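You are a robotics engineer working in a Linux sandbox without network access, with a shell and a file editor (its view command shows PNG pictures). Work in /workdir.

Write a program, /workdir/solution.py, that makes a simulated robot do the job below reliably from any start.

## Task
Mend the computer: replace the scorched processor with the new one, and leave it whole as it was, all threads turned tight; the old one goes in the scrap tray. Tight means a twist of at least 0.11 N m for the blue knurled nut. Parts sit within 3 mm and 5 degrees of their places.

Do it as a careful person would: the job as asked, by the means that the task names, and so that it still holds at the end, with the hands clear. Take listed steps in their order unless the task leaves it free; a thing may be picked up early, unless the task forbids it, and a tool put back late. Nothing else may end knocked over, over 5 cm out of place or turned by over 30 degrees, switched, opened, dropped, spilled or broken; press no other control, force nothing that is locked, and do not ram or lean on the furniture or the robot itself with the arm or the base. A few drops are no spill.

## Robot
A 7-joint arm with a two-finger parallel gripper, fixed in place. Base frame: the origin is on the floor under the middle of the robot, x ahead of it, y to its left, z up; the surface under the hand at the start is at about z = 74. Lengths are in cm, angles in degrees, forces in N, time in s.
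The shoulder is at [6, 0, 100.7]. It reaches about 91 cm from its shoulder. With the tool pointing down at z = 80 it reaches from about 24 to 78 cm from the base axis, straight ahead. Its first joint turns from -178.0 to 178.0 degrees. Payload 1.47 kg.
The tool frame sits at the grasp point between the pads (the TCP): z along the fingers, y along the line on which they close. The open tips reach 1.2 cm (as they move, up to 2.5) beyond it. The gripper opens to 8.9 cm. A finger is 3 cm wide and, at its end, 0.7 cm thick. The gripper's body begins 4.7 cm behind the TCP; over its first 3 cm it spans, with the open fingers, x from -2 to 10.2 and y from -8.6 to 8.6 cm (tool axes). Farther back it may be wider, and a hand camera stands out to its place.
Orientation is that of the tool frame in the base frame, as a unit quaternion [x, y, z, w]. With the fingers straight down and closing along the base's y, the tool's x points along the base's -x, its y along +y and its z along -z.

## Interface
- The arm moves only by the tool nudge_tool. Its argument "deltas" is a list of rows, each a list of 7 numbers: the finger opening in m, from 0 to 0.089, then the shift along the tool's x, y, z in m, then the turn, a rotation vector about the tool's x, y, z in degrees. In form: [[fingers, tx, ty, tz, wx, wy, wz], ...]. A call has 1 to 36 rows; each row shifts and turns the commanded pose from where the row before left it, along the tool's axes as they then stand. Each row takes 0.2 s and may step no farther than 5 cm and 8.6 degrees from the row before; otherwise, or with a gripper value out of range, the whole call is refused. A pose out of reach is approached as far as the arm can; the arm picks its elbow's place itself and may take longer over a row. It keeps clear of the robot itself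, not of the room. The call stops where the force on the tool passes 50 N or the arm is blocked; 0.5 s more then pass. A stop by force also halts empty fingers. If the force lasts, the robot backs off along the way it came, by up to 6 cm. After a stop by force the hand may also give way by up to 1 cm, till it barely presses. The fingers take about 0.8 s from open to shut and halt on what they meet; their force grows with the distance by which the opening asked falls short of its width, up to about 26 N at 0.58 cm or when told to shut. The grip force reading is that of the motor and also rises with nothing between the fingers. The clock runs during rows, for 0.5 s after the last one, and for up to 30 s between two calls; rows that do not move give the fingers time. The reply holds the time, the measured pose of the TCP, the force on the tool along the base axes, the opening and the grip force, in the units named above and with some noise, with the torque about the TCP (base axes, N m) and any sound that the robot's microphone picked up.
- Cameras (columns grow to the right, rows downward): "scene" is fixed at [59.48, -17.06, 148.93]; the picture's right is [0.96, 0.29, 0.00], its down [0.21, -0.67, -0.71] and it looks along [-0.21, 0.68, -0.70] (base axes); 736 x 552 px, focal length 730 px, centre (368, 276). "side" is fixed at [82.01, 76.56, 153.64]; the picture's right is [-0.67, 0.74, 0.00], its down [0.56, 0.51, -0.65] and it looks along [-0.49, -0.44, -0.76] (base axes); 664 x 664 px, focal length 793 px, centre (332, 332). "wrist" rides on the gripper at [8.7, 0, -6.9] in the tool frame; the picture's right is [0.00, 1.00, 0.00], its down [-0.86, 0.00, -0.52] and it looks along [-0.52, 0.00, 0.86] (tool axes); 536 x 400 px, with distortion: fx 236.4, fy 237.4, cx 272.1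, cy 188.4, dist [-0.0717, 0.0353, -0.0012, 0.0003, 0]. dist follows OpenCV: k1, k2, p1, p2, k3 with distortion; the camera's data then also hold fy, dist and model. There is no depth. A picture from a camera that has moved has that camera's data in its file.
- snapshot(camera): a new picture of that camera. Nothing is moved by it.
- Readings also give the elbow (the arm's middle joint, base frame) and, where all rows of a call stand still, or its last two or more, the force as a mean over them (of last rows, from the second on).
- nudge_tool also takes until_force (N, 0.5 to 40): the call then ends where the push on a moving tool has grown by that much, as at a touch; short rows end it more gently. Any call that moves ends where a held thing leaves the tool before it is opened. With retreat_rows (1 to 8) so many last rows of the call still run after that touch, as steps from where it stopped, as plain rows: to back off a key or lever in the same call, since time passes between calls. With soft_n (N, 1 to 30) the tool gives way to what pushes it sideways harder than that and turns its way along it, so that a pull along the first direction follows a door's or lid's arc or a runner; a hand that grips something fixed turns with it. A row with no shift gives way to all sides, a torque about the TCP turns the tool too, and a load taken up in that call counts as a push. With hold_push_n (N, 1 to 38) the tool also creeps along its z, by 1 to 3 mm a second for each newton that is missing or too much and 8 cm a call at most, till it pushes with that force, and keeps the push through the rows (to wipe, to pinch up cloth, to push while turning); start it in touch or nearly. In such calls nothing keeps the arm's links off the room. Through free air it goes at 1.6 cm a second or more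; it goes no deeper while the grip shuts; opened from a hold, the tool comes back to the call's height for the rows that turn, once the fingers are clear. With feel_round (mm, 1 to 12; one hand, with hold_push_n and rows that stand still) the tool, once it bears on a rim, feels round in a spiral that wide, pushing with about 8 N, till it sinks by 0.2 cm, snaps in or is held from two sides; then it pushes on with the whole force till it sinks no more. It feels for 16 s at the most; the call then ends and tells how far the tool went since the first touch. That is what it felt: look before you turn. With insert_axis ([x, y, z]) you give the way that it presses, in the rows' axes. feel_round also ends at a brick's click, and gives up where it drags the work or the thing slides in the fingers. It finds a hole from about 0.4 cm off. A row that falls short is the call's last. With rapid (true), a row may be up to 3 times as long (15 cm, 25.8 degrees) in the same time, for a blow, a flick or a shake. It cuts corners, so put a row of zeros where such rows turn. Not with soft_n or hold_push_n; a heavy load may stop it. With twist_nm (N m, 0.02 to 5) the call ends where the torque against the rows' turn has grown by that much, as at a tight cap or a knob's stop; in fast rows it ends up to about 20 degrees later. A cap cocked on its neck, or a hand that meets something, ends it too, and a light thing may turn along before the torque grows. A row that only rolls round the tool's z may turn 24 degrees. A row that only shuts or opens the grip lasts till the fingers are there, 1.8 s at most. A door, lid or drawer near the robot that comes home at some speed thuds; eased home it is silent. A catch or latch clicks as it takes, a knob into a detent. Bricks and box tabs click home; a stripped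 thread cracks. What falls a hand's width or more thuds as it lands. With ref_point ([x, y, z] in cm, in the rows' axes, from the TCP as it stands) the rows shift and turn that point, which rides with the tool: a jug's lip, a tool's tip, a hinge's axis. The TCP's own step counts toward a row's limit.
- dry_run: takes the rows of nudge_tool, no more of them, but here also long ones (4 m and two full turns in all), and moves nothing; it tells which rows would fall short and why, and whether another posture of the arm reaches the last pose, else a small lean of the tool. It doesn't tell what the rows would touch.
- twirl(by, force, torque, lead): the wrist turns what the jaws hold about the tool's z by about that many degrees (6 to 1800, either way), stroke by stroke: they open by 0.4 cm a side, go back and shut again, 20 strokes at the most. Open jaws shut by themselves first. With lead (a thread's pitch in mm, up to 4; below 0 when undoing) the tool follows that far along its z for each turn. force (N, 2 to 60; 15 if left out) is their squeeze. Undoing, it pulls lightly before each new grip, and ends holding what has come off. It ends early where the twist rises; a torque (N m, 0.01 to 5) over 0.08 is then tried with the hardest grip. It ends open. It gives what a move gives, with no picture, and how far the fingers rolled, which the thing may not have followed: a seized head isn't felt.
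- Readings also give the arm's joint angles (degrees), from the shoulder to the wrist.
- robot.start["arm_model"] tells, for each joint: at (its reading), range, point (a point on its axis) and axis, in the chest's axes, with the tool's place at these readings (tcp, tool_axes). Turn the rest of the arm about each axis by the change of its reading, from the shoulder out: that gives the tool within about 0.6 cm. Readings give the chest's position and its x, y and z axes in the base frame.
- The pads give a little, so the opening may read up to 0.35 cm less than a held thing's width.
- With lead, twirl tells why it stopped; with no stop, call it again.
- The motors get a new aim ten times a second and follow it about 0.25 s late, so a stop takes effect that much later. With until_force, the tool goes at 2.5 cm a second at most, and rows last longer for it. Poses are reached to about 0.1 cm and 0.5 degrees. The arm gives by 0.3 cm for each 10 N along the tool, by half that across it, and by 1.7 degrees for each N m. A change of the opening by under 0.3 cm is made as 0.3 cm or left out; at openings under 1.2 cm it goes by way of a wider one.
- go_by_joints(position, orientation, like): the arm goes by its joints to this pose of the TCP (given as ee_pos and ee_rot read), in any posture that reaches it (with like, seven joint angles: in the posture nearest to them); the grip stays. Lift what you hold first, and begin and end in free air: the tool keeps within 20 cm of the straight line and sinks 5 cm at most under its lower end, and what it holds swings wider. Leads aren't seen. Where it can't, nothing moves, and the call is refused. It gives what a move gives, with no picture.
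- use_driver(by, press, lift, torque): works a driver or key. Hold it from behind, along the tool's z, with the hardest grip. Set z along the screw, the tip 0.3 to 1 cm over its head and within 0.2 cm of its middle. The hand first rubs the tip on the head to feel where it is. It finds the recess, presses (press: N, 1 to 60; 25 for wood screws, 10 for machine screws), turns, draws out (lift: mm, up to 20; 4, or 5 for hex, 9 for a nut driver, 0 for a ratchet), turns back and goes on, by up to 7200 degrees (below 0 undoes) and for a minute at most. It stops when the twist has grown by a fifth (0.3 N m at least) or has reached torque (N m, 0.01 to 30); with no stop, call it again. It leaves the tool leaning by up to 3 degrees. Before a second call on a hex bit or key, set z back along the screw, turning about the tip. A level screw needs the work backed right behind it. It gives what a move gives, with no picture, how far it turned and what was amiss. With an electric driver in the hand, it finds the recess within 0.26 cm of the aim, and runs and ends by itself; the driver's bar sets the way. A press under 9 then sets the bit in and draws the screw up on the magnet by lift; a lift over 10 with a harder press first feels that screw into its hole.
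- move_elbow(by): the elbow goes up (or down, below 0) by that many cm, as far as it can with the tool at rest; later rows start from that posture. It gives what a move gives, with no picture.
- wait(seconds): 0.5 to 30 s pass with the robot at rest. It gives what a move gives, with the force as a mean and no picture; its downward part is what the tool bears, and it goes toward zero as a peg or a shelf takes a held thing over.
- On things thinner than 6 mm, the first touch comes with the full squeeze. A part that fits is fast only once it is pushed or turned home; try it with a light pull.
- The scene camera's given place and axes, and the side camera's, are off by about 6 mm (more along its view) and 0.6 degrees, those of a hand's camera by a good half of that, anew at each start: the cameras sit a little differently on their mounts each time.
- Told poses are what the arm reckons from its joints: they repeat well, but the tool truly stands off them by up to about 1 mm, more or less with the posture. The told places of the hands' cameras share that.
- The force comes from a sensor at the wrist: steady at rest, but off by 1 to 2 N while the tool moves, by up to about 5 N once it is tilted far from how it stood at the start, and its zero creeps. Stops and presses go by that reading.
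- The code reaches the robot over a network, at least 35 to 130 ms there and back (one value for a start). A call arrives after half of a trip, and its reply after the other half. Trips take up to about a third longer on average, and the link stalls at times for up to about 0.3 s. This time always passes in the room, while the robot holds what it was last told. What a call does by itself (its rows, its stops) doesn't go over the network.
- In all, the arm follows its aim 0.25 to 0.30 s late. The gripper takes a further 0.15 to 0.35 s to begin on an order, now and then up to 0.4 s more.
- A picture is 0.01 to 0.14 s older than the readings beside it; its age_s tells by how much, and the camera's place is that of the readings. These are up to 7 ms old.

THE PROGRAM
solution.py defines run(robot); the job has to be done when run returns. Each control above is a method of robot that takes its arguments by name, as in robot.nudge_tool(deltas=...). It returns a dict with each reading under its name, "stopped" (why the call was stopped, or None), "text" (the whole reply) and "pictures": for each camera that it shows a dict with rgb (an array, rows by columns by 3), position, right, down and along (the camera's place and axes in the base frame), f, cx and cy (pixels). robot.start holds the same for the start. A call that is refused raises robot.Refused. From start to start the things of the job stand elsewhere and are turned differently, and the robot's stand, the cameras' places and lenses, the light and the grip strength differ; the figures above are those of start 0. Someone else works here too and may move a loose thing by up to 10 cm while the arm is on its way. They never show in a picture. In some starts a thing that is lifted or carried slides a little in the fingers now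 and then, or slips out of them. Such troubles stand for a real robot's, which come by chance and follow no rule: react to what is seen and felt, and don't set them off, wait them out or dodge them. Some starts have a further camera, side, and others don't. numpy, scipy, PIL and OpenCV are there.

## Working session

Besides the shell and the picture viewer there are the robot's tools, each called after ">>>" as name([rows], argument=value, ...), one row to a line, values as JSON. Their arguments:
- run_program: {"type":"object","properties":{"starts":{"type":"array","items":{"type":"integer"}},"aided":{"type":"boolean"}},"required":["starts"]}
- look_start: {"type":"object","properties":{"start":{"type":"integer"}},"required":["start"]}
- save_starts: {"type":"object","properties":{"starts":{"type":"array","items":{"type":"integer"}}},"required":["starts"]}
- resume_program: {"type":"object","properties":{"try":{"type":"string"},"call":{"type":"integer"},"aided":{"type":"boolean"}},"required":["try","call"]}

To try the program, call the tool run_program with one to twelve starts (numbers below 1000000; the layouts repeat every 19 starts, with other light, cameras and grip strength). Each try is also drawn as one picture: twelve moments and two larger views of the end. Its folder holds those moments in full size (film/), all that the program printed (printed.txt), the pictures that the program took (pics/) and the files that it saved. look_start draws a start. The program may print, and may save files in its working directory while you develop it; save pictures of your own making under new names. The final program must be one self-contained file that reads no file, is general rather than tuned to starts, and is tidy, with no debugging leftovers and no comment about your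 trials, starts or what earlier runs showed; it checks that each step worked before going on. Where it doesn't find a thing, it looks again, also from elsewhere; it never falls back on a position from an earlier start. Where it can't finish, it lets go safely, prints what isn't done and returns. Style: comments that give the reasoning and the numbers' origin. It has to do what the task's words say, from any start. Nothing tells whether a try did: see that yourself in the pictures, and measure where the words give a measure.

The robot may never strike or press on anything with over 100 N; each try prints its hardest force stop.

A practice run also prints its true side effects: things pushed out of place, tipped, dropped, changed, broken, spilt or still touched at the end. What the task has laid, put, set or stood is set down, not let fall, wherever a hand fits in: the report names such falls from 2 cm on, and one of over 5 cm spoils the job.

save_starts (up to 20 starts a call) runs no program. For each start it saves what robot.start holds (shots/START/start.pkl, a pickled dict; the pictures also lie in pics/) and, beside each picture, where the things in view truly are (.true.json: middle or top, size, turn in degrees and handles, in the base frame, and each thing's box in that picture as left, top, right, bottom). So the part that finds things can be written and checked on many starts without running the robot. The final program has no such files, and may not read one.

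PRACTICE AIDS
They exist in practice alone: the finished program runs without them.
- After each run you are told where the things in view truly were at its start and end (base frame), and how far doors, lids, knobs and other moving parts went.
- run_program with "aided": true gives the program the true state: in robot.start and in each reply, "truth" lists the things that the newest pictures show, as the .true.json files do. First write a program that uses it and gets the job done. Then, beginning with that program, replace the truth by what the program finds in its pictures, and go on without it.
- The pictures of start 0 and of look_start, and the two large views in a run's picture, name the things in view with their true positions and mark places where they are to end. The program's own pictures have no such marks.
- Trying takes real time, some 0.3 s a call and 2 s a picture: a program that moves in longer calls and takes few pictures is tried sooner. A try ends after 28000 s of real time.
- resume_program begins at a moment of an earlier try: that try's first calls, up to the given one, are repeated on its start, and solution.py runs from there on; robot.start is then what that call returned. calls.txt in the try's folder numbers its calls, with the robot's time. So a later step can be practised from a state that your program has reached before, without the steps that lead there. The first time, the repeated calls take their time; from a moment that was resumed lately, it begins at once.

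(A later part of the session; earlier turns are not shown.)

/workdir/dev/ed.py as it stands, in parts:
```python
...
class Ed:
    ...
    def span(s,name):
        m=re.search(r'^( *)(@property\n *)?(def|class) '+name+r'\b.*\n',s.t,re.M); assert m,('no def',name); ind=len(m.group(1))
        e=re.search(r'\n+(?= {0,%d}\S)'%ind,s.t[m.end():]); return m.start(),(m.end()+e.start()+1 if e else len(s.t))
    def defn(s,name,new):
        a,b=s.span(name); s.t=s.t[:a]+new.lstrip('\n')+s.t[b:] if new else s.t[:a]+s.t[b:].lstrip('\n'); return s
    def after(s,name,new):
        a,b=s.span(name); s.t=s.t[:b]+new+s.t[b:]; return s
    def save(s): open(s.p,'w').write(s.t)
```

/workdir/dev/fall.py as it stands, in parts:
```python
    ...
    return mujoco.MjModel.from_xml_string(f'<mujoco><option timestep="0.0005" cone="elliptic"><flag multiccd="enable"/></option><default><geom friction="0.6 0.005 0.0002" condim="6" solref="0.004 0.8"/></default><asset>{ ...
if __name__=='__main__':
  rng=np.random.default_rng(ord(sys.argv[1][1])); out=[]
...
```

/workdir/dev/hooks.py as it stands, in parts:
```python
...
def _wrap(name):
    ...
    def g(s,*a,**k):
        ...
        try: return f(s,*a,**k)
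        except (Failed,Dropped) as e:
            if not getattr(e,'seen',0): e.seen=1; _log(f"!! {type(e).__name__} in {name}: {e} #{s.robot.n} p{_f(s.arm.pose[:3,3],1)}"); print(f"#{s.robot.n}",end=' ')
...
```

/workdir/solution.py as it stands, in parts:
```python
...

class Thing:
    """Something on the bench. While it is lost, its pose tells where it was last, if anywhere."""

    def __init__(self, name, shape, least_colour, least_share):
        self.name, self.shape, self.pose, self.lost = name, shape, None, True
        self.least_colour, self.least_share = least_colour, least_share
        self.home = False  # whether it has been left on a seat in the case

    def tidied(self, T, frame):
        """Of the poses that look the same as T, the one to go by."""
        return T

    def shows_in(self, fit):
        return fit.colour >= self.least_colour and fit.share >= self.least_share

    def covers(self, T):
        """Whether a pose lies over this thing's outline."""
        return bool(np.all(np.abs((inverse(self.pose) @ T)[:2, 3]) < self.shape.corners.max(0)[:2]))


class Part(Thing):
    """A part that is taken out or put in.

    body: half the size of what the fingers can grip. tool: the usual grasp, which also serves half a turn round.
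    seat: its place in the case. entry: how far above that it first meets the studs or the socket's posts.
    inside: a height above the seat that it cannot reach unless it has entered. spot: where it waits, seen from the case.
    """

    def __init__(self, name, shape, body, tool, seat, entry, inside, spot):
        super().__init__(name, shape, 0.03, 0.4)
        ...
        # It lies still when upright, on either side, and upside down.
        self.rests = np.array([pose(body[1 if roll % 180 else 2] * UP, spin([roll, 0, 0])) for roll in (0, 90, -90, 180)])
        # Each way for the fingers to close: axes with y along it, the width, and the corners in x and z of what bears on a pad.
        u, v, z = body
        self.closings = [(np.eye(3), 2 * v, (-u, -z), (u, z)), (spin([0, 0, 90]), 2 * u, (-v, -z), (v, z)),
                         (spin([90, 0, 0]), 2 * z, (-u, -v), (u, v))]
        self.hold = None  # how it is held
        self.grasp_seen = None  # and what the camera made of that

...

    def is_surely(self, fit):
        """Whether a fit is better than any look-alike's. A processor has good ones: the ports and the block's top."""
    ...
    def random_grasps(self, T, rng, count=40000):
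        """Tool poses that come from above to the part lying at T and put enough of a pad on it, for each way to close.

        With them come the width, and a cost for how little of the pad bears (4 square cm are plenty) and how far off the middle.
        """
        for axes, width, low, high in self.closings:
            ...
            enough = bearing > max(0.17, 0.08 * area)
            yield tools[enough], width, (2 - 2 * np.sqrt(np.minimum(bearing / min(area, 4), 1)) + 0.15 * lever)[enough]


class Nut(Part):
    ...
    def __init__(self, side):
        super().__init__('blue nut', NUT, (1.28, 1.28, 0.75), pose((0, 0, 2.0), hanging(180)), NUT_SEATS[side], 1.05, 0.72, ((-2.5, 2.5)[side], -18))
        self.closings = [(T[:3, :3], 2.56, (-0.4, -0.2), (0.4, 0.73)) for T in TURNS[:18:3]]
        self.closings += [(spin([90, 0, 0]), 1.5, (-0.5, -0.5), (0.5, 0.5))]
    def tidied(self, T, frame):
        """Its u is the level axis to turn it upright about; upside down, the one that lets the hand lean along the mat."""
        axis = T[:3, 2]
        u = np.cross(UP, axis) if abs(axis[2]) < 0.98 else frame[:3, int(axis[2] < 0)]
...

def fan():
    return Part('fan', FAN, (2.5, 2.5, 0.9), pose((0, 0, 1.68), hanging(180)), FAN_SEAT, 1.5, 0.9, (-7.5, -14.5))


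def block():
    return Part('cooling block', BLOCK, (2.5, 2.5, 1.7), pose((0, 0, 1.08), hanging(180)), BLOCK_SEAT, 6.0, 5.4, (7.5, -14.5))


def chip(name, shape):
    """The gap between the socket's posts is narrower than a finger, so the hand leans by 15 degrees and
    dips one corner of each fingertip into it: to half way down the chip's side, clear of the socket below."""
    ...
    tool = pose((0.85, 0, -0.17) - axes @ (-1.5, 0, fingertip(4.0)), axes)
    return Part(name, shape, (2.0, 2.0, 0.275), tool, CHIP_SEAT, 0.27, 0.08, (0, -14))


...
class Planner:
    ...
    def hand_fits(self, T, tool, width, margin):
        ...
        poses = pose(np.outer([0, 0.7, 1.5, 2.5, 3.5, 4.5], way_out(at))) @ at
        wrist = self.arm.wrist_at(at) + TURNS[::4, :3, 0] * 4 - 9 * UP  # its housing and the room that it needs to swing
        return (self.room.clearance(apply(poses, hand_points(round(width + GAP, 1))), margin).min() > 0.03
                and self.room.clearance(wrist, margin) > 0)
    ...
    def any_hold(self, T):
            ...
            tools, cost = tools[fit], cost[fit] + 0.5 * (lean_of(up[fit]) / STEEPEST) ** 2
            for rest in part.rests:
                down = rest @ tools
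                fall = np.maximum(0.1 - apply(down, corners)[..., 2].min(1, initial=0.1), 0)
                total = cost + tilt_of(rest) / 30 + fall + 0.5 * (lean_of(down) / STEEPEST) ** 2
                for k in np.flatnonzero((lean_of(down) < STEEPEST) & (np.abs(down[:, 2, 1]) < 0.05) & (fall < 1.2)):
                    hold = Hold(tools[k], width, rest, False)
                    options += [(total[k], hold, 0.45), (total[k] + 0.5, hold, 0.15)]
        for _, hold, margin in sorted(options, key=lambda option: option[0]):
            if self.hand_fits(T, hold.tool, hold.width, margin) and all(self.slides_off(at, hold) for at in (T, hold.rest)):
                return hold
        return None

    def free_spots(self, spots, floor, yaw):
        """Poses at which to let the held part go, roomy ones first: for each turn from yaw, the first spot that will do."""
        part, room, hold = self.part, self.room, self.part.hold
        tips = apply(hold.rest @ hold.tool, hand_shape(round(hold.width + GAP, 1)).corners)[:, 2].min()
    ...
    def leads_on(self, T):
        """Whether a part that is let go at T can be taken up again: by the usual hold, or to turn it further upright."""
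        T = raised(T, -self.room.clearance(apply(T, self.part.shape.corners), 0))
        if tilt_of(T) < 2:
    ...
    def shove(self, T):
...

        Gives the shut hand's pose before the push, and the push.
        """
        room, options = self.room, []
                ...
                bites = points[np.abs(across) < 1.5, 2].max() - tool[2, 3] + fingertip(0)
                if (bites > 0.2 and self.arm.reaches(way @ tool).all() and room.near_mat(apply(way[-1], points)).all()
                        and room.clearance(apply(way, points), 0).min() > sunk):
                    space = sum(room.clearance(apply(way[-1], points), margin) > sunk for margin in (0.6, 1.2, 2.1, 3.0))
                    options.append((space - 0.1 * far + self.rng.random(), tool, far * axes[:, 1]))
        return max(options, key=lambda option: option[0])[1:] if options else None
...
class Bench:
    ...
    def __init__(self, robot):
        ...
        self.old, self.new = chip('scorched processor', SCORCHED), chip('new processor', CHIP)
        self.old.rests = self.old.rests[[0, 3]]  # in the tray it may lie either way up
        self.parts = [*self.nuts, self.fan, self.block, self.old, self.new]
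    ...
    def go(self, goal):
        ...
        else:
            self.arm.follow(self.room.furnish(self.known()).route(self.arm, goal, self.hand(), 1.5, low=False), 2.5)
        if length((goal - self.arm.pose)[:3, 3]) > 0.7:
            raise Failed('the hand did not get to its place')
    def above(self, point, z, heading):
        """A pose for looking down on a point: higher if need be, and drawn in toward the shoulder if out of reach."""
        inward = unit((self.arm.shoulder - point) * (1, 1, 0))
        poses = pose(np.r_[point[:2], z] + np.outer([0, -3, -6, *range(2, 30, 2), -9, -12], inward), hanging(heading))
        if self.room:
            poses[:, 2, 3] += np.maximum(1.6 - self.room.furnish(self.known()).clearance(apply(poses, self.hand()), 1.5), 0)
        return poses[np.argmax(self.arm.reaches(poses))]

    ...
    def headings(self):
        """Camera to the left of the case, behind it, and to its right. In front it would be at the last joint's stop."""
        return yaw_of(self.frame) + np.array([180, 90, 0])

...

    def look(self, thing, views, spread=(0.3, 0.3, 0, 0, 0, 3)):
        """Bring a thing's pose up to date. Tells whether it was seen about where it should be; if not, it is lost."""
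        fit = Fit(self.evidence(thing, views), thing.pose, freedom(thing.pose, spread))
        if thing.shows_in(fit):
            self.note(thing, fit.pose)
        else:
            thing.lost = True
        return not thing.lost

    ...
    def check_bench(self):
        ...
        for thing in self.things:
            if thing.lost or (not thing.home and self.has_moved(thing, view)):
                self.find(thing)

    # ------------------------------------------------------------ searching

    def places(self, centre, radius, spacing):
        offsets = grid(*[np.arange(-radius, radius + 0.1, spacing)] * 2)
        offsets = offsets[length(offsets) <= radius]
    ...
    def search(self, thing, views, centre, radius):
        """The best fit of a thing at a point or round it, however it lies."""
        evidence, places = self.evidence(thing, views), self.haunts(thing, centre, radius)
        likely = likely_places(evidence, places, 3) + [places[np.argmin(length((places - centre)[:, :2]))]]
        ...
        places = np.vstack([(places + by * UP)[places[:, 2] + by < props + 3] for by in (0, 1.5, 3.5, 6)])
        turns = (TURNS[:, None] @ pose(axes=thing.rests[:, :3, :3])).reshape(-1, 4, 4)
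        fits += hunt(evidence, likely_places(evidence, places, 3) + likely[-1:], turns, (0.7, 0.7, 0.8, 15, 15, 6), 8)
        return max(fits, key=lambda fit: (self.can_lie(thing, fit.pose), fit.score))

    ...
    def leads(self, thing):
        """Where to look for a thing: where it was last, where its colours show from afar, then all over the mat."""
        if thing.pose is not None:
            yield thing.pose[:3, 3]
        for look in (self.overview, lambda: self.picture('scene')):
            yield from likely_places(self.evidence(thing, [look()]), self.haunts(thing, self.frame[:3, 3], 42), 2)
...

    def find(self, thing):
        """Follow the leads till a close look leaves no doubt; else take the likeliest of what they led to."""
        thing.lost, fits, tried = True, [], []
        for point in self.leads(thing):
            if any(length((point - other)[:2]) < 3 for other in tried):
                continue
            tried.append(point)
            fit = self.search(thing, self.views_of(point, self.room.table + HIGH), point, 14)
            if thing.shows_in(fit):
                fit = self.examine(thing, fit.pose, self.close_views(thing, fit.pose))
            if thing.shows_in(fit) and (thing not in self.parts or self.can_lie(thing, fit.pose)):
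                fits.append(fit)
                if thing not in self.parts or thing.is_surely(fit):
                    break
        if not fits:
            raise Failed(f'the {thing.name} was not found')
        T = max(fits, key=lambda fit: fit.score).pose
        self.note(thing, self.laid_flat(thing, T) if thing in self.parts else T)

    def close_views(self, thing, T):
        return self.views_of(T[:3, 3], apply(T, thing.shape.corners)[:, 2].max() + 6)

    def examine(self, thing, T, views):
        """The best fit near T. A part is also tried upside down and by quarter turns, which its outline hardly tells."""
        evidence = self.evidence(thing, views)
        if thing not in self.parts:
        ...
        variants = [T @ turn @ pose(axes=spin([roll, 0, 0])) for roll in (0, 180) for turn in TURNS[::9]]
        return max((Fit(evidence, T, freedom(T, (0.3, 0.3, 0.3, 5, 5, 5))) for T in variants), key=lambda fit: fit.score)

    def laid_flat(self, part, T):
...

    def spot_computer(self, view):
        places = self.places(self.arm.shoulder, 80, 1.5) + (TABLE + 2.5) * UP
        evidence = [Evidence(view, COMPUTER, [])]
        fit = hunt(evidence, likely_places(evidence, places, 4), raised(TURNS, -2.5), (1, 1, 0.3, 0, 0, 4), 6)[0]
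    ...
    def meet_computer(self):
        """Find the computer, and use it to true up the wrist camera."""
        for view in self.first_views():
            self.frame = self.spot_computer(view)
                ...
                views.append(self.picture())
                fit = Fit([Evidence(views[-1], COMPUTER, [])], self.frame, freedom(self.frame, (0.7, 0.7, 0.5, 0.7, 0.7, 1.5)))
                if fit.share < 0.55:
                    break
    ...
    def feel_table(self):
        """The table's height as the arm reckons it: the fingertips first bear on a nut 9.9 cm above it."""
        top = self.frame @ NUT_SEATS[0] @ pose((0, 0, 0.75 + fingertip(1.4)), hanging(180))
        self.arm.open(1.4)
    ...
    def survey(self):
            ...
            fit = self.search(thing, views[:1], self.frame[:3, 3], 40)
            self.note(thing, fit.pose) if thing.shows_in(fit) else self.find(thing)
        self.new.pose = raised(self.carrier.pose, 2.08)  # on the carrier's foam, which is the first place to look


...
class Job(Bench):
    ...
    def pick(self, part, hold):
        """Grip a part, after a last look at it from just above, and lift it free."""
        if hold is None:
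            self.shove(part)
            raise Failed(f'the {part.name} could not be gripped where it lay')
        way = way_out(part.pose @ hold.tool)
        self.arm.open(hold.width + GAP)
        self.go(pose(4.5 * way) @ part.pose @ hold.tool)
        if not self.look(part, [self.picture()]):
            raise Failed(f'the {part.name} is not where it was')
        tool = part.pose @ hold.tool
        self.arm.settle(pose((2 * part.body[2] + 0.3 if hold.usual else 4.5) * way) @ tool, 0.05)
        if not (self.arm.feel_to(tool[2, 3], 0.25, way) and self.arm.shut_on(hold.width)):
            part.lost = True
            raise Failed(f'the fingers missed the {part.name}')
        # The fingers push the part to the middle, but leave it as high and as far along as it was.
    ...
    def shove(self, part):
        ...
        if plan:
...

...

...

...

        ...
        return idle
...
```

```bash
cd /workdir/dev && cat > e31.py <<'EOF'
from ed import Ed
b=Ed('b'); b.sub("# The hand's sizes are those of its data sheet. The things' sizes are measured from close pictures of them.",
"# The hand's main sizes are given; those of its links and of the things are measured from close pictures of them.").save()
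f=Ed('f')
f.defn('Thing','''
class Thing:
    """Something on the bench. While it is lost, its pose tells where it was last, if anywhere.

    A fit shows it if its colour and share reach the least values, which lie well under those of a clear view.
    """

    def __init__(self, name, shape, least_colour, least_share):
        self.name, self.shape, self.pose, self.lost = name, shape, None, True
        self.least_colour, self.least_share = least_colour, least_share
        self.home = False  # whether it has been left on a seat in the case
        self.just_found = False  # whether it has been looked at from all sides for the present step

    def tidied(self, T, frame):
        """Of the poses that look the same as T, the one to go by."""
        return T

    def shows_in(self, fit):
        return fit.colour >= self.least_colour and fit.share >= self.least_share

    def covers(self, T):
        """Whether a pose lies over this thing's outline."""
        return bool(np.all(np.abs((inverse(self.pose) @ T)[:2, 3]) < self.shape.corners.max(0)[:2]))

    def lose(self, why):
        """The mishap to raise when the thing has to be found anew."""
        self.lost = True
        return Failed(f'the {self.name} {why}')
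''')
f.sub('''    body: half the size of what the fingers can grip. tool: the usual grasp, which also serves half a turn round.
    seat: its place in the case. entry: how far above that it first meets the studs or the socket's posts.
    inside: a height above the seat that it cannot reach unless it has entered. spot: where it waits, seen from the case.
''','''    body: half the size of what the fingers can grip. tool: the usual grasp, which also serves half a turn round.
    seat: its place in the case. entry: how far above that it first meets the studs or the socket's posts.
    inside: a height above the seat that it cannot get down to unless it has entered.
    spot: where it waits on the mat, seen from the case; the spots leave room for the fingers between the parts.
''')
f.sub('''        self.rests = np.array([pose(body[1 if roll % 180 else 2] * UP, spin([roll, 0, 0])) for roll in (0, 90, -90, 180)])
        # Each way for the fingers to close: axes with y along it, the width, and the corners in x and z of what bears on a pad.
        u, v, z = body
''','''        u, v, z = body
        self.rests = np.array([pose((v if roll % 180 else z) * UP, spin([roll, 0, 0])) for roll in (0, 90, -90, 180)])
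        self.layings = self.rests  # those of them in which it may be laid down
        # Each way for the fingers to close: axes with y along it, the width, and the face for a pad, in x and z.
''')
f.defn('is_surely','''
    def is_likely(self, fit):
        """Whether a close fit is better than one to the bare bench's clutter."""
        return fit.colour > 0.15 and fit.score > 1.3

    def is_surely(self, fit):
        """Whether it is better than any look-alike's. A processor has good ones: the ports and the block's top."""
        return fit.colour > 0.25 and fit.score > (2.0 if self.seat is CHIP_SEAT else 1.55)
''')
f.sub('''        """Tool poses that come from above to the part lying at T and put enough of a pad on it, for each way to close.

        With them come the width, and a cost for how little of the pad bears (4 square cm are plenty) and how far off the middle.
''','''        """For each way to close: tool poses that come from above to the part at T and put enough of a pad on it.

        With them come the width, and a cost for how little of the pad bears (4 square cm are plenty) and how far
        off the part's middle. A pad is 2.8 cm wide and 3.5 long.
''')
f.sub('''            yield tools[enough], width, (2 - 2 * np.sqrt(np.minimum(bearing / min(area, 4), 1)) + 0.15 * lever)[enough]
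''','''            cost = 2 - 2 * np.sqrt(np.minimum(bearing / min(area, 4), 1)) + 0.15 * lever
            yield tools[enough], width, cost[enough]
''')
f.sub('''        super().__init__('blue nut', NUT, (1.28, 1.28, 0.75), pose((0, 0, 2.0), hanging(180)), NUT_SEATS[side], 1.05, 0.72, ((-2.5, 2.5)[side], -18))
''','''        super().__init__('blue nut', NUT, body=(1.28, 1.28, 0.75), tool=pose((0, 0, 2.0), hanging(180)),
                         seat=NUT_SEATS[side], entry=1.05, inside=0.72, spot=((-2.5, 2.5)[side], -18))
''')
f.sub('''        """Its u is the level axis to turn it upright about; upside down, the one that lets the hand lean along the mat."""
''','''        """Its u is the level axis to turn it upright about; upside down, one that leans the hand along the mat."""
''')
f.defn('fan','''
def fan():
    """The fingers close on the two sides that have no ear, over most of their height."""
    return Part('fan', FAN, body=(2.5, 2.5, 0.9), tool=pose((0, 0, 1.68), hanging(180)),
                seat=FAN_SEAT, entry=1.5, inside=0.9, spot=(-7.5, -14.5))
''')
f.defn('block','''
def block():
    """It is gripped like the fan. Its ears are at its foot, so it slides 6 cm along the studs."""
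    return Part('cooling block', BLOCK, body=(2.5, 2.5, 1.7), tool=pose((0, 0, 1.08), hanging(180)),
                seat=BLOCK_SEAT, entry=6.0, inside=5.4, spot=(7.5, -14.5))
''')
f.sub('''    return Part(name, shape, (2.0, 2.0, 0.275), tool, CHIP_SEAT, 0.27, 0.08, (0, -14))
''','''    return Part(name, shape, body=(2.0, 2.0, 0.275), tool=tool, seat=CHIP_SEAT, entry=0.27, inside=0.08, spot=(0, -14))
''')
f.sub('''        wrist = self.arm.wrist_at(at) + TURNS[::4, :3, 0] * 4 - 9 * UP  # its housing and the room that it needs to swing
''','''        wrist = self.arm.wrist_at(at) + TURNS[::4, :3, 0] * 4 - 9 * UP  # its housing, with room to swing
''')
f.sub("            for rest in part.rests:\n","            for rest in part.layings:\n")
f.sub('''                for k in np.flatnonzero((lean_of(down) < STEEPEST) & (np.abs(down[:, 2, 1]) < 0.05) & (fall < 1.2)):
                    hold = Hold(tools[k], width, rest, False)
                    options += [(total[k], hold, 0.45), (total[k] + 0.5, hold, 0.15)]
        for _, hold, margin in sorted(options, key=lambda option: option[0]):
            if self.hand_fits(T, hold.tool, hold.width, margin) and all(self.slides_off(at, hold) for at in (T, hold.rest)):
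                return hold
''','''                for k in np.flatnonzero((lean_of(down) < STEEPEST) & (np.abs(down[:, 2, 1]) < 0.05) & (fall < 1.2)):
                    hold = Hold(tools[k], width, rest, False)
                    options += [(total[k], hold, 0.45), (total[k] + 0.5, hold, 0.15)]  # a tight squeeze costs more
        for _, hold, margin in sorted(options, key=lambda option: option[0]):
            if (self.hand_fits(T, hold.tool, hold.width, margin)
                    and self.slides_off(T, hold) and self.slides_off(hold.rest, hold)):
                return hold
''')
f.sub('''        """Poses at which to let the held part go, roomy ones first: for each turn from yaw, the first spot that will do."""
''','''        """Poses at which to let the held part go, roomy ones first: for each turn from yaw, the first good spot."""
''')
f.sub('''        """Whether a part that is let go at T can be taken up again: by the usual hold, or to turn it further upright."""
''','''        """Whether a part that is let go at T can be taken up again: by the usual hold, or to turn it more upright."""
''')
f.sub('''        Gives the shut hand's pose before the push, and the push.
''','''        Gives the shut hand's pose before the push, and the push. A little chance keeps a failed one from recurring.
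''')
f.sub('''                if (bites > 0.2 and self.arm.reaches(way @ tool).all() and room.near_mat(apply(way[-1], points)).all()
                        and room.clearance(apply(way, points), 0).min() > sunk):
                    space = sum(room.clearance(apply(way[-1], points), margin) > sunk for margin in (0.6, 1.2, 2.1, 3.0))
''','''                track = apply(way, points)
                if (bites > 0.2 and self.arm.reaches(way @ tool).all() and room.near_mat(track[-1]).all()
                        and room.clearance(track, 0).min() > sunk):
                    space = sum(room.clearance(track[-1], margin) > sunk for margin in (0.6, 1.2, 2.1, 3.0))
''')
f.save()

g=Ed('g')
g.t=g.t.replace('8.89','WIDE')
g.sub("self.old.rests = self.old.rests[[0, 3]]  # in the tray it may lie either way up","self.old.layings = self.old.rests[[0, 3]]  # in the tray it may lie either way up")
g.sub('''            self.arm.follow(self.room.furnish(self.known()).route(self.arm, goal, self.hand(), 1.5, low=False), 2.5)
''','''            room = self.room.furnish(self.known())
            self.arm.follow(room.route(self.arm, goal, self.hand(), 1.5, low=False), 2.5)
''')
g.sub('''        """A pose for looking down on a point: higher if need be, and drawn in toward the shoulder if out of reach."""
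        inward = unit((self.arm.shoulder - point) * (1, 1, 0))
        poses = pose(np.r_[point[:2], z] + np.outer([0, -3, -6, *range(2, 30, 2), -9, -12], inward), hanging(heading))
        if self.room:
            poses[:, 2, 3] += np.maximum(1.6 - self.room.furnish(self.known()).clearance(apply(poses, self.hand()), 1.5), 0)
''','''        """A pose for looking down on a point: higher if need be, and moved out or in if the arm cannot hold it."""
        inward = unit((self.arm.shoulder - point) * (1, 1, 0))
        poses = pose(np.r_[point[:2], z] + np.outer([0, -3, -6, *range(2, 30, 2), -9, -12], inward), hanging(heading))
        if self.room:
            clearance = self.room.furnish(self.known()).clearance(apply(poses, self.hand()), 1.5)
            poses[:, 2, 3] += np.maximum(1.6 - clearance, 0)
''')
g.sub('''        """Camera to the left of the case, behind it, and to its right. In front it would be at the last joint's stop."""
''','''        """Camera to the case's left, behind it, and to its right. In front it would be at the last joint's stop."""
''')
g.defn('look','''
    def look(self, thing, views, spread=(0.3, 0.3, 0, 0, 0, 3)):
        """Bring a thing's pose up to date. Tells whether it was seen about where it should be."""
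        fit = Fit(self.evidence(thing, views), thing.pose, freedom(thing.pose, spread))
        if thing.shows_in(fit):
            self.note(thing, fit.pose)
        return thing.shows_in(fit)
''')
g.sub('''            if thing.lost or (not thing.home and self.has_moved(thing, view)):
                self.find(thing)
''','''            thing.just_found = thing.lost or (not thing.home and self.has_moved(thing, view))
            if thing.just_found:
                self.find(thing)
''')
g.sub('''    def places(self, centre, radius, spacing):
        offsets''','''    @staticmethod
    def places(centre, radius, spacing):
        offsets''')
g.sub('''        turns = (TURNS[:, None] @ pose(axes=thing.rests[:, :3, :3])).reshape(-1, 4, 4)
        fits += hunt(evidence, likely_places(evidence, places, 3) + likely[-1:], turns, (0.7, 0.7, 0.8, 15, 15, 6), 8)
''','''        turns = (TURNS[:, None] @ pose(axes=thing.rests[:, :3, :3])).reshape(-1, 4, 4)
        fits += hunt(evidence, likely_places(evidence, places, 3) + likely[-1:], turns, (0.7, 0.7, 0.8, 15, 15, 6), 8)
''')
g.sub('''        """The best fit of a thing at a point or round it, however it lies."""
''','''        """The best fit of a thing at a point or round it: upright, and a part also tumbled or propped up."""
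''')
g.defn('find','''
    def find(self, thing):
        """Follow the leads till a close look leaves no doubt; else take the likeliest of what they led to.

        At each lead the search is 14 cm wide, for a thing may have been moved by 10.
        """
        thing.lost, fits, tried = True, [], []
        for point in self.leads(thing):
            if any(length((point - other)[:2]) < 3 for other in tried):
                continue
            tried.append(point)
            fit = self.search(thing, self.views_of(point, self.room.table + HIGH), point, 14)
            if thing.shows_in(fit):
                fit = self.examine(thing, fit.pose, self.close_views(thing, fit.pose))
            if thing.shows_in(fit) and thing not in self.parts:
                self.note(thing, fit.pose)
                return
            if thing.shows_in(fit) and thing.is_likely(fit) and self.can_lie(thing, fit.pose):
                fits.append(fit)
                if thing.is_surely(fit):
                    break
        if not fits:
            raise Failed(f'the {thing.name} was not found')
        self.note(thing, self.laid_flat(thing, max(fits, key=lambda fit: fit.score).pose))
''')
g.sub('''        """The best fit near T. A part is also tried upside down and by quarter turns, which its outline hardly tells."""
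''','''        """The best fit near T. A part is also tried upside down and by quarter turns, which look much alike."""
''')
g.sub('''        return max((Fit(evidence, T, freedom(T, (0.3, 0.3, 0.3, 5, 5, 5))) for T in variants), key=lambda fit: fit.score)
''','''        fits = [Fit(evidence, variant, freedom(variant, (0.3, 0.3, 0.3, 5, 5, 5))) for variant in variants]
        return max(fits, key=lambda fit: fit.score)
''')
g.sub('''    def spot_computer(self, view):
''','''    def spot_computer(self, view):
        """The computer's pose if a picture shows it anywhere within reach, else None."""
''')
g.sub('''        """Find the computer, and use it to true up the wrist camera."""
''','''        """Find the computer, and use it to true up the wrist camera. Gives the pictures, the first from high up."""
''')
g.sub('''                fit = Fit([Evidence(views[-1], COMPUTER, [])], self.frame, freedom(self.frame, (0.7, 0.7, 0.5, 0.7, 0.7, 1.5)))
''','''                steps = freedom(self.frame, (0.7, 0.7, 0.5, 0.7, 0.7, 1.5))  # as far as the cameras may be off
                fit = Fit([Evidence(views[-1], COMPUTER, [])], self.frame, steps)
''')
g.sub('''        """The table's height as the arm reckons it: the fingertips first bear on a nut 9.9 cm above it."""
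''','''        """The table's height as the arm reckons it: fingertips 1.4 cm apart first bear on a nut 9.9 cm above it."""
''')
g.sub('''            self.note(thing, fit.pose) if thing.shows_in(fit) else self.find(thing)
        self.new.pose = raised(self.carrier.pose, 2.08)  # on the carrier's foam, which is the first place to look
''','''            if thing.shows_in(fit):
                self.note(thing, fit.pose)
''')
g.sub('''        if thing.pose is not None:
            yield thing.pose[:3, 3]
''','''        if thing is self.new and thing.pose is None:
            thing.pose = raised(self.carrier.pose, 2.08)  # it comes on the carrier's foam
        if thing.pose is not None:
            yield thing.pose[:3, 3]
''')
g.save()

h=Ed('h')
h.sub('''        """Grip a part, after a last look at it from just above, and lift it free."""
''','''        """Grip a part, after a last look at it from just above, and lift it free.

        A fallen part may show badly from there; if it has just been found, the fingers feel for it all the same.
        """
''')
h.sub('''            self.shove(part)
            raise Failed(f'the {part.name} could not be gripped where it lay')
''','''            self.shove(part)
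            raise part.lose('could not be gripped where it lay')
''')
h.sub('''        if not self.look(part, [self.picture()]):
            raise Failed(f'the {part.name} is not where it was')
''','''        if not (self.look(part, [self.picture()]) or part.just_found):
            raise part.lose('is not where it was')
''')
h.sub('''            part.lost = True
            raise Failed(f'the fingers missed the {part.name}')
''','''            raise part.lose('was missed by the fingers')
''')
h.sub('''        """Push a part into the open with the shut fingertips, too lightly to shift the case. It has then to be found anew."""
''','''        """Push a part into the open with the shut fingertips, too lightly to shift the case."""
''')
h.sub('''                self.arm.shift(-0.3 * unit(push), 0.3)
        part.lost = True
''','''                self.arm.shift(-0.3 * unit(push), 0.3)
''')
h.sub('''        steps = freedom(T, (0.02, 0.04, 0.3 * doubt, 0.5, 2 * doubt ** 2, 0.7), np.c_[across, y, np.cross(across, y)])
        fit = Fit(self.evidence(part, [view]), T, steps)
''','''        axes = np.c_[across, y, np.cross(across, y)]
        fit = Fit(self.evidence(part, [view]), T, freedom(T, (0.02, 0.04, 0.3 * doubt, 0.5, 2 * doubt ** 2, 0.7), axes))
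''')
h.sub('''            into.lost = True
            raise Failed(f'the {into.name} has been moved')
''','''            raise into.lose('has been moved')
''')
h.sub("            raise Failed('the case is not where it was')\n","            raise self.case.lose('is not where it was')\n")
h.sub('''        return part.shows_in(fit) and length(off[:3, 3]) < 0.25 and tilt_of(off) < 3.5 and (part in self.nuts or abs(yaw_of(off)) < 4)
''','''        return (part.shows_in(fit) and length(off[:3, 3]) < 0.25 and tilt_of(off) < 3.5
                and (part in self.nuts or abs(yaw_of(off)) < 4))
''')
h.sub('''        """Open, turn the last joint back to an angle, and grip the nut anew. Gives the torque reading without load."""
''','''        """Open, turn the last joint back to an angle, and grip the nut anew. Gives the torque read without load."""
''')
h.sub('''            nut.home, nut.lost = False, True
            raise Failed('a nut is not on its stud')
''','''            raise nut.lose('is not on its stud')
''')
h.sub('''        """Turn a nut off its stud. From the fifth turn on, it is tried after each stroke."""
''','''        """Turn a nut off its stud, rising with it. From the fifth turn on, it is tried after each stroke."""
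''')
h.sub('''        """Turn a nut from the start of its thread to just short of the fan, which one nut alone would tip."""
''','''        """Turn a nut by six turns, from its thread's start to just short of the fan, which one nut alone would tip."""
''')
h.sub('''        """Fit a part, once the one that it covers is seen to sit right. One that lies badly is first laid straight."""
''','''        """Fit a part, once the one under it is seen to sit right. One that lies badly is first laid straight."""
''')
h.sub('''            fitted[-1].lost = True
            raise Failed(f'the {fitted[-1].name} does not sit right')
''','''            raise fitted[-1].lose('does not sit right')
''')
h.sub('''        """Tighten the nuts by turns, so that the cooler stays level, till each has held its twist after the other's
        last turning; then look at them."""
''','''        """Tighten the nuts by turns, so that the cooler stays level; then look at them.

        Turning one can ease the other, so it takes three tight ones in a row.
        """
''')
h.defn('left_to_do','''
    @property
    def missing(self):
        """The parts that have yet to go in, in their order."""
        return [part for part in (self.new, self.block, self.fan, *self.nuts) if part.lost or not part.home]

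    def left_to_do(self):
        steps = [] if self.scrapped else ['put the scorched processor in the scrap tray']
        steps += [f'fit the {part.name}' for part in self.missing]
        return steps + ([] if self.tight else ['tighten the nuts'])
''')
h.sub('''        missing = [part for part in (self.new, self.block, self.fan, *self.nuts) if not part.home]
        if fitted and (strays''','''        if fitted and (strays''')
h.sub('''        elif missing:
            self.put_in(missing[0])
''','''        elif self.missing:
            self.put_in(self.missing[0])
''')
h.sub('''        """After a mishap: lay down what is still held, if need be right below, and rise clear of what may have fallen."""
''','''        """After a mishap: lay down what is still held, if need be right below, and rise clear of what has fallen."""
''')
h.defn('mend','''
    def mend(self):
        """The job has a dozen steps; a mishap costs a few more. Six mishaps in a row end it.

        A picture that shows nothing can leave a fit without data (ValueError), which is a mishap like any other.
        """
        mishaps = 0
        for _ in range(60):
            try:
                if self.room:
                    self.advance()
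                else:
                    self.survey()
                mishaps = 0
            except (Failed, ValueError) as mishap:
                print(f'Mishap: {mishap}.')
                mishaps += 1
                with suppress(Failed, ValueError):
                    self.free_hand()
            if self.done or mishaps == 6:
                break
''')
h.sub('''    print('Not done: ' + '; '.join(left) + '.' if left else 'Done: the new processor is in, and both nuts are tight.')
''','''    print(f"Not done: {'; '.join(left)}." if left else 'Done: the new processor is in, and both nuts are tight.')
''')
h.save()
EOF
PYTHONPATH=. python3 e31.py && cd .. && sed -i 's/except (Failed,Dropped)/except Failed/' dev/hooks.py && ./build.sh && awk 'length>120{print FILENAME": "FNR": "$0}' src/*.py
cat > dev/unused.py <<'EOF'
import ast,re,builtins
src=open('/workdir/solution.py').read(); T=ast.parse(src)
defs=set(); 
for n in ast.walk(T):
    if isinstance(n,(ast.FunctionDef,ast.ClassDef)): defs.add(n.name)
    if isinstance(n,ast.Name) and isinstance(n.ctx,ast.Store): defs.add(n.id)
    if isinstance(n,ast.Attribute) and isinstance(n.ctx,ast.Store): defs.add(n.attr)
    if isinstance(n,ast.alias): defs.add(n.asname or n.name)
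    if isinstance(n,ast.arg): defs.add(n.arg)
    if isinstance(n,ast.ExceptHandler) and n.name: defs.add(n.name)
loads={n.id for n in ast.walk(T) if isinstance(n,ast.Name) and isinstance(n.ctx,ast.Load)}
attrs={n.attr for n in ast.walk(T) if isinstance(n,ast.Attribute) and isinstance(n.ctx,ast.Load)}
print('unused',sorted(d for d in defs if d not in loads|attrs))
print('undefined',sorted(l for l in loads if l not in defs and not hasattr(builtins,l)))
for fn in ast.walk(T):
    if isinstance(fn,ast.FunctionDef):
        st={n.id for n in ast.walk(fn) if isinstance(n,ast.Name) and isinstance(n.ctx,ast.Store)}|{a.arg for a in fn.args.args}
        ld={n.id for n in ast.walk(fn) if isinstance(n,ast.Name) and isinstance(n.ctx,ast.Load)}
        if st-ld-{'_','self'}: print(fn.name,st-ld-{'_','self'})
EOF
python3 dev/unused.py
```

```text
unused ['_']
undefined []
tidied {'frame'}
tidied {'frame'}
```

```bash
cd /workdir/dev && cat > e32.py <<'EOF'
from ed import Ed
g=Ed('g')
g.sub('''        """Pictures from three sides, beginning with the side that the camera is nearer to."""
        self.arm.open(WIDE)
''','''        """Pictures from three sides, beginning with the side that the camera is nearer to."""
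        self.clear_view()
''')
g.sub('''        self.arm.open(WIDE)
        return self.picture()
''','''        self.clear_view()
        return self.picture()
''')
g.sub('''    def views_of(self, point, z):
''','''    def clear_view(self):
        """Empty fingers hide least when they are wide open."""
        if not self.held:
            self.arm.open(WIDE)

    def views_of(self, point, z):
''')
g.sub('''    def above(self, point, z, heading):
''','''    def rise(self):
        self.arm.shift(max(TABLE + HIGH - self.arm.z, 0) * UP, 1.5, until_force=10)

    def above(self, point, z, heading):
''')
g.save()
h=Ed('h')
h.defn('free_hand','''
    def free_hand(self):
        """After a mishap: lay down what is still held, if need be right below, and rise clear of what has fallen."""
        part = self.held
        if part and self.arm.held_width:
            try:
                self.lift()
                for thing in (self.case, self.tray):
                    if thing.lost:  # it may now stand where the part would go
                        self.rise()
                        self.find(thing)
                self.lay_aside(part)
            except Failed:
                if self.arm.held_width:
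                    with suppress(Failed):
                        self.arm.feel_to(self.room.table, 0.15)
        if self.held:
            self.held.lost = True
        self.let_go()
        self.rise()
''')
h.save()
EOF
PYTHONPATH=. python3 e32.py && cd .. && ./build.sh && cat > dev/t20.py <<'EOF'
from ob import *
S=shots('023_start8'); j=bench(S)
for i in range(46,62): print(i,S[i]['tag'],S[i]['cam'],S[i]['p'],end=' | ')
print()
state(j,S[49]); j.old.lost=True; V=[mk(S[i]) for i in (49,50,51)]
t=time.time(); f=j.search(j.old,V,j.old.pose[:3,3],14); print(desc(f),f.pose[:3,3],err(S[50],7,f.pose),j.can_lie(j.old,f.pose),time.time()-t)
f=j.examine(j.old,f.pose,V); print(desc(f),f.pose[:3,3],err(S[50],7,f.pose),j.can_lie(j.old,f.pose))
T=j.laid_flat(j.old,f.pose); print(tilt_of(T)); j.note(j.old,T); h=j.hold_for(j.old); print(h and (h.width,tilt_of(h.rest),lean_of(T@h.tool),lean_of(h.rest@h.tool)))
EOF
cd dev && python3 t20.py
```

```text
46 overview wrist [ 30.06  44.33 102.  ] | 47 pick wrist [29.99 44.23 83.78] | 48 pick wrist [30.   44.15 79.33] | 49 overview wrist [ 29.95  44.22 101.93] | 50 find wrist [42.1  43.01 89.96] | 51 find wrist [42.11 43.03 89.95] | 52 find wrist [42.01 42.88 89.97] | 53 find wrist [43.51 41.38 82.72] | 54 find wrist [43.52 41.38 82.81] | 55 find wrist [43.49 41.41 82.67] | 56 overview wrist [ 29.99  44.32 102.07] | 57 overview wrist [20.97 29.47 89.98] | 58 overview wrist [20.8  29.41 90.  ] | 59 overview wrist [20.84 29.4  90.02] | 60 overview wrist [27.3  30.25 90.01] | 61 overview wrist [27.3  30.26 90.03] | 
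c0.29 o0.20 s0.47 =1.05 z75.0 tilt 145 [43.48 41.38 74.97] (array([ 5.28, -2.62, -2.63]), -95.2, 90) True 4.337225675582886
c0.29 o0.27 s0.47 =1.16 z75.0 tilt 145 [43.51 41.35 75.  ] (array([ 5.31, -2.65, -2.6 ]), -94.8, 90) True
145.15705673486076
None
```

```bash
cd /workdir/dev && cat > t20.py <<'EOF'
from ob import *
S=shots('023_start8'); j=bench(S)
state(j,S[50]); j.old.lost=True; V=[mk(S[i]) for i in (50,51,52)]
print(j.old.pose[:3,3],[t for t in S[51]['truth'] if t['name']==TN[7]])
h0=hunt
def hunt(*a,**k):
    R=h0(*a,**k); print([np.round(p,1).tolist() for p in a[1]])
    for f in R[:4]: print('  ',desc(f),f.pose[:3,3])
    return R
import ob; ob.hunt=hunt
t=time.time(); f=j.search(j.old,V,j.old.pose[:3,3],14); print(desc(f),f.pose[:3,3],err(S[50],7,f.pose),j.can_lie(j.old,f.pose),time.time()-t)
tr=[t for t in S[51]['truth'] if t['name']==TN[7]][0]
ev=j.evidence(j.old,V); R=[]
for yaw in range(0,360,30):
  for sp in (0,90,180,270):
    T=pose(tr['centre'],spin([0,0,yaw])@spin([90,0,0])@spin([0,0,sp])); R.append((sum(e.colour(T[None])[0] for e in ev)/3,yaw,sp,T))
R.sort(key=lambda r:-r[0])
for c,yaw,sp,T in R[:4]:
    f=Fit(ev,T,freedom(T,(.3,.3,.3,5,5,10))); print(round(c,2),yaw,sp,desc(f),f.pose[:3,3],j.can_lie(j.old,f.pose))
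EOF
python3 t20.py; python3 v2.py 023_start8 7 49 50 51 52
```

```text
[42.07 42.95 81.39] [{'name': 'scorched processor', 'centre': [38.2, 44.0, 77.6], 'size': [4.0, 4.0, 0.6], 'yaw': 54.0, 'tilt': 90, 'foot_top_z': [75.6, 79.6]}]
[[43.3, 40.9, 74.3], [36.9, 43.3, 75.9], [39.3, 44.1, 77.8], [41.7, 42.5, 74.6]]
   c0.03 o0.30 s0.35 =0.83 z75.9 tilt 1 [37.61 44.34 75.86]
   c-0.02 o0.15 s0.58 =0.79 z74.4 tilt 1 [39.73 42.8  74.44]
   c-0.02 o0.30 s0.33 =0.77 z75.7 tilt 2 [37.38 44.31 75.65]
   c-0.02 o0.06 s0.17 =0.24 z74.5 tilt 1 [40.66 44.42 74.52]
[[43.3, 40.9, 74.3], [38.5, 43.3, 77.4], [36.1, 44.1, 75.9], [41.7, 42.5, 74.6]]
   c0.20 o0.18 s0.03 =0.50 z73.9 tilt 115 [42.85 41.36 73.93]
   c0.23 o0.06 s0.00 =0.32 z73.8 tilt 163 [43.45 40.54 73.82]
   c0.21 o0.02 s0.00 =0.25 z73.8 tilt 166 [42.79 41.42 73.81]
   c0.23 o0.01 s0.00 =0.24 z73.9 tilt 162 [42.3  41.89 73.91]
c0.03 o0.30 s0.35 =0.83 z75.9 tilt 1 [37.61 44.34 75.86] (array([-0.59,  0.34, -1.74]), 92.8, 90) True 4.193132162094116
0.27 330 0 c0.26 o0.61 s0.78 =1.95 z77.5 tilt 91 [38.1  43.94 77.51] True
0.27 330 90 c0.26 o0.60 s0.78 =1.94 z77.5 tilt 91 [38.11 43.92 77.5 ] True
0.26 330 270 c0.26 o0.62 s0.77 =1.95 z77.5 tilt 91 [38.11 43.94 77.54] True
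0.26 330 180 c0.25 o0.61 s0.73 =1.90 z77.6 tilt 91 [38.11 43.95 77.58] True
49 [38.2, 44.0, 77.6] 90 54.0
50 [38.2, 44.0, 77.6] 90 54.0
51 [38.2, 44.0, 77.6] 90 54.0
52 [38.2, 44.0, 77.6] 90 54.0
```

View /workdir/v/a.png

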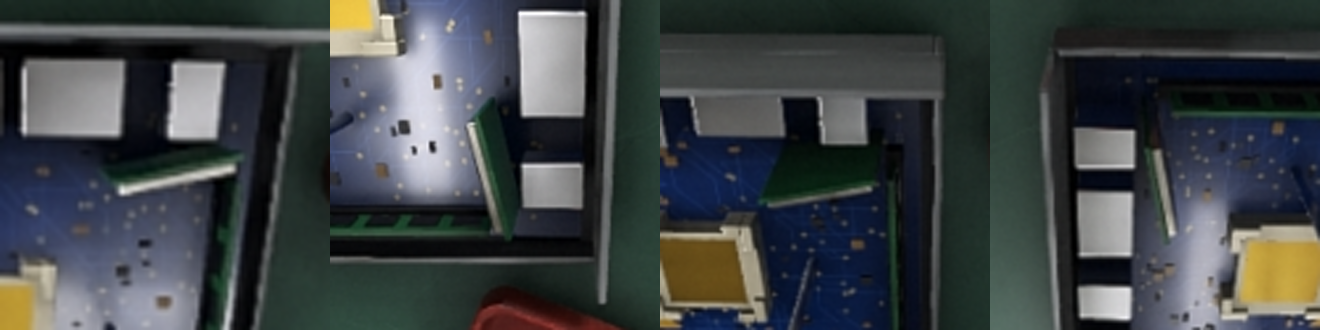

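```bash
cd /workdir/dev && cat t11.py; ls ../runs | tr '\n' ' ' | cut -c1-2000
```

```text
from ob import *
for run in sys.argv[1:]:
    S=shots(run); j=bench(S); print(run,len(j.room.shape.prisms[0].outline),j.room.shape.outside(np.array([j.frame[:3,3]-[0,0,0.05]])))
    state(j,S[7]); t=time.time(); f=j.search(j.new,[mk(s) for s in S[7:10]],j.new.pose[:3,3],14); print(' true',desc(f),err(S[8],8,f.pose),'%.0fs'%(time.time()-t)); T=f.pose
    # false scores: every part known, look for another of each kind
    idx=[i for i in range(10,len(S)-2) if all(s['tag']=='find' and s['cam']=='wrist' for s in S[i:i+3]) and np.ptp([s['p'] for s in S[i:i+3]],axis=0).max()<2]
    for i in idx[::max(1,len(idx)//6)][:6]:
        state(j,S[i]); j.new.pose=T; j.new.lost=False; V=[mk(s) for s in S[i:i+3]]; out=[]
        for p in (j.nuts[0],j.fan,j.block,j.old,j.new):
            q=copy.copy(p); j.parts.append(q); f=j.search(q,V,S[i]['p'],14); j.parts.pop(); out.append(f"{p.name[:4]} {f.score:.2f}(c{f.colour:.2f} s{f.share:.2f}{chr(43) if j.can_lie(q,f.pose) else chr(45)})")
        print('  ',i,*out)
002_start0 003_start0 004_start0 005_start0 006_start0 007_start0 008_start1 008_start10 008_start12 008_start13 008_start16 008_start17 008_start2 008_start5 008_start6 008_start7 008_start8 008_start9 009_start0 010_start0 010_start1 010_start2 010_start3 010_start4 010_start5 011_start4 012_start4 013_start4 014_start4 015_start4 016_start0 016_start7 017_start0 017_start10 017_start13 017_start7 018_start0 018_start10 018_start13 018_start7 019_start0 019_start11 020_start14 020_start15 020_start18 020_start4 021_start1 021_start12 021_start2 021_start3 021_start5 021_start6 021_start8 021_start9 022_start1 022_start12 022_start2 022_start3 022_start5 022_start6 022_start8 022_start9 023_start0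 023_start10 023_start13 023_start16 023_start17 023_start3 023_start7 023_start8 
```

```bash
cd /workdir/dev && cat > t21.py <<'EOF'
from ob import *
import ob,os
from multiprocessing import Pool
def hunt2(evidence, places, turns, spread, keep):
    rng = np.random.default_rng(0)
    tries = np.repeat(turns, max(1, N // len(turns)), 0)
    poses = np.concatenate([pose(at) @ step(rng.standard_normal((len(tries), 6)) * spread) @ tries for at in places])
    score = sum(np.concatenate([e.colour(some) for some in np.array_split(poses, 8)]) for e in evidence)/len(evidence)
    fits = []
    for _ in range(keep+(EXTRA if keep==8 else 0)):
        T = poses[np.argmax(score)]
        off = inverse(T) @ poses
        near=length(off[:, :3, 3]) < 2
        score[near]-=PEN
        score[near & (length(spin_of(off[:, :3, :3])) < 40)] = -np.inf
        fits.append(Fit(evidence, T, freedom(T, spread)))
    return sorted(fits, key=lambda fit: -fit.score)
VARS=[(600,0,0),(600,0.05,0),(600,0.1,2),(1500,0.08,2)]
def one(run):
    global N,PEN,EXTRA
    S=shots(run); out=[]
    if 'lost' not in S[-1]: return out
    j=bench(S); ob.hunt=hunt2
    for i in range(12,len(S)-2):
        if not(all(s['tag']=='find' and s['cam']=='wrist' and s['p'][2]>89.3 for s in S[i:i+3]) and np.ptp([s['p'] for s in S[i:i+3]],axis=0)[:2].max()<4 and S[i-1]['tag']=='overview'): continue
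        ks=[k for k in S[i]['lost'] if k>=3]
        if not ks: continue
        k=ks[0]; state(j,S[i]); p=j.things[k]; V=[mk(s) for s in S[i:i+3]]
        tr=[t for s in S[i:i+3] for t in s['truth'] if t['name']==TN[k] and 'centre' in t]
        if k<5: tr=[t for t in tr if length(np.array(t['centre'])-j.things[7-k].pose[:3,3])>1]
        if not tr or length((np.array(tr[0]['centre'])-p.pose[:3,3])[:2])>14: continue
        if tr[0]['tilt']<3 and length((np.array(tr[0]['centre'])-p.pose[:3,3])[:2])<1.5: continue
        r=[]
        for N,PEN,EXTRA in VARS:
            f=j.search(p,V,p.pose[:3,3],14); r.append((round(float(length(f.pose[:3,3]-tr[0]['centre'])),1),round(float(f.score),2)))
        out.append((run,i,p.name,tr[0]['tilt'],r))
    return out
if __name__=='__main__':
    runs=[r for r in sorted(os.listdir('../runs')) if r>='017' and os.path.exists(f'../runs/{r}/shots.pkl')]
    R=sum(Pool(2).map(one,runs,1),[]); pickle.dump(R,open('t21.pkl','wb'))
    print(len(R),[sum(r[4][v][0]<0.6 for r in R) for v in range(len(VARS))])
    for r in R:
        if any(e>=0.6 for e,_ in r[4]): print(r)
EOF
OMP_NUM_THREADS=1 timeout 3000 python3 t21.py
```

```text
34 [26, 32, 33, 33]
('022_start3', 100, 'scorched processor', 0, [(9.4, 1.55), (0.4, 1.18), (0.4, 1.18), (0.0, 2.63)])
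('022_start8', 48, 'cooling block', 14, [(6.2, 1.56), (6.2, 1.56), (6.2, 1.56), (7.0, 1.64)])
('023_start3', 95, 'scorched processor', 18, [(0.6, 2.11), (0.6, 2.11), (0.1, 2.65), (0.1, 2.63)])
('023_start8', 50, 'scorched processor', 90, [(1.9, 0.83), (0.2, 1.93), (0.2, 1.93), (0.1, 1.9)])
('023_start8', 89, 'scorched processor', 90, [(1.8, 0.76), (0.2, 1.82), (0.2, 1.82), (0.2, 1.82)])
('023_start8', 125, 'scorched processor', 90, [(3.7, 0.49), (0.1, 1.8), (0.1, 1.8), (0.2, 1.77)])
('023_start8', 164, 'scorched processor', 90, [(2.1, 0.8), (0.2, 1.71), (0.2, 1.71), (0.2, 1.72)])
('023_start8', 206, 'scorched processor', 90, [(1.8, 0.68), (0.2, 1.82), (0.2, 1.82), (0.1, 1.79)])
```

```bash
cd /workdir/dev && cat > e33.py <<'EOF'
from ed import Ed
d=Ed('d')
d.defn('hunt','''
def hunt(evidence, places, turns, spread, keep):
    """Fits of a shape near any of a few places and at any of the turns (poses about the origin), best first.

    The guesses to fit from are chosen by colour. They differ by 2 cm or 40 degrees, and each makes its place a
    little less attractive, so that a patch of the right colour cannot use them all up.
    """
    rng = np.random.default_rng(0)
    tries = np.repeat(turns, 1500 // len(turns), 0)
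    poses = np.concatenate([pose(at) @ step(rng.standard_normal((len(tries), 6)) * spread) @ tries for at in places])
    score = np.mean([np.concatenate([e.colour(some) for some in np.array_split(poses, 20)]) for e in evidence], 0)
    fits = []
    for _ in range(keep):
        T = poses[np.argmax(score)]
        off = inverse(T) @ poses
        near = length(off[:, :3, 3]) < 2
        score[near] -= np.where(length(spin_of(off[near, :3, :3])) < 40, np.inf, 0.08)
        fits.append(Fit(evidence, T, freedom(T, spread)))
    return sorted(fits, key=lambda fit: -fit.score)
''').save()
g=Ed('g'); g.sub("(0.7, 0.7, 0.8, 15, 15, 6), 8)","(0.7, 0.7, 0.8, 15, 15, 6), 10)").save()
EOF
PYTHONPATH=. python3 e33.py; cd ..; ./build.sh; awk 'length>120{print FILENAME": "FNR": "$0}' src/*.py; ls shots | tr '\n' ' '; ls shots/0 shots/0/pics; head -c 500 shots/0/pics/*scene*.true.json
```

```text
0 1 10 11 12 13 14 15 16 17 18 2 3 4 5 6 7 8 9 shots/0:
pics
start.pkl

shots/0/pics:
000_scene.json
000_scene.png
000_scene.true.json
000_side.json
000_side.png
000_side.true.json
000_wrist.json
000_wrist.png
000_wrist.true.json
{"time_s": 0.0, "things": [{"name": "new processor", "centre": [29.5, 57.1, 76.1], "size": [4.0, 4.0, 0.6], "yaw": -33.0, "tilt": 0, "foot_top_z": [75.8, 76.3], "box": [306, 235, 344, 261]}, {"name": "finned cooling block", "centre": [40.7, 40.7, 78.7], "size": [11.0, 5.0, 3.4], "yaw": -45.0, "tilt": 0, "foot_top_z": [77.0, 80.4], "box": [337, 311, 391, 373]}, {"name": "processor fan", "centre": [40.7, 40.7, 81.3], "size": [11.0, 5.0, 1.8], "yaw": -45.0, "tilt": 0, "foot_top_z": [80.4, 82.2], "b
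```

>>> save_starts(starts=[500,501,502,503,504,505,506,507,508,509,510,511,512,513,514,515,516,517,518,519])

```text
shots/500: start.pkl, pics/000_scene.true.json, pics/000_wrist.true.json, pics/000_side.true.json
shots/501: start.pkl, pics/000_scene.true.json, pics/000_wrist.true.json, pics/000_side.true.json
shots/502: start.pkl, pics/000_scene.true.json, pics/000_wrist.true.json, pics/000_side.true.json
shots/503: start.pkl, pics/000_scene.true.json, pics/000_wrist.true.json, pics/000_side.true.json
shots/504: start.pkl, pics/000_scene.true.json, pics/000_wrist.true.json, pics/000_side.true.json
shots/505: start.pkl, pics/000_scene.true.json, pics/000_wrist.true.json, pics/000_side.true.json
shots/506: start.pkl, pics/000_scene.true.json, pics/000_wrist.true.json, pics/000_side.true.json
shots/507: start.pkl, pics/000_scene.true.json, pics/000_wrist.true.json, pics/000_side.true.json
shots/508: start.pkl, pics/000_scene.true.json, pics/000_wrist.true.json, pics/000_side.true.json
shots/509: start.pkl, pics/000_scene.true.json, pics/000_wrist.true.json, pics/000_side.true.json
shots/510: start.pkl, pics/000_scene.true.json, pics/000_wrist.true.json, pics/000_side.true.json
shots/511: start.pkl, pics/000_scene.true.json, pics/000_wrist.true.json, pics/000_side.true.json
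shots/512: start.pkl, pics/000_scene.true.json, pics/000_wrist.true.json, pics/000_side.true.json
shots/513: start.pkl, pics/000_scene.true.json, pics/000_wrist.true.json, pics/000_side.true.json
shots/514: start.pkl, pics/000_scene.true.json, pics/000_wrist.true.json, pics/000_side.true.json
shots/515: start.pkl, pics/000_scene.true.json, pics/000_wrist.true.json, pics/000_side.true.json
shots/516: start.pkl, pics/000_scene.true.json, pics/000_wrist.true.json, pics/000_side.true.json
shots/517: start.pkl, pics/000_scene.true.json, pics/000_wrist.true.json, pics/000_side.true.json
shots/518: start.pkl, pics/000_scene.true.json, pics/000_wrist.true.json, pics/000_side.true.json
shots/519: start.pkl, pics/000_scene.true.json, pics/000_wrist.true.json, pics/000_side.true.json
```

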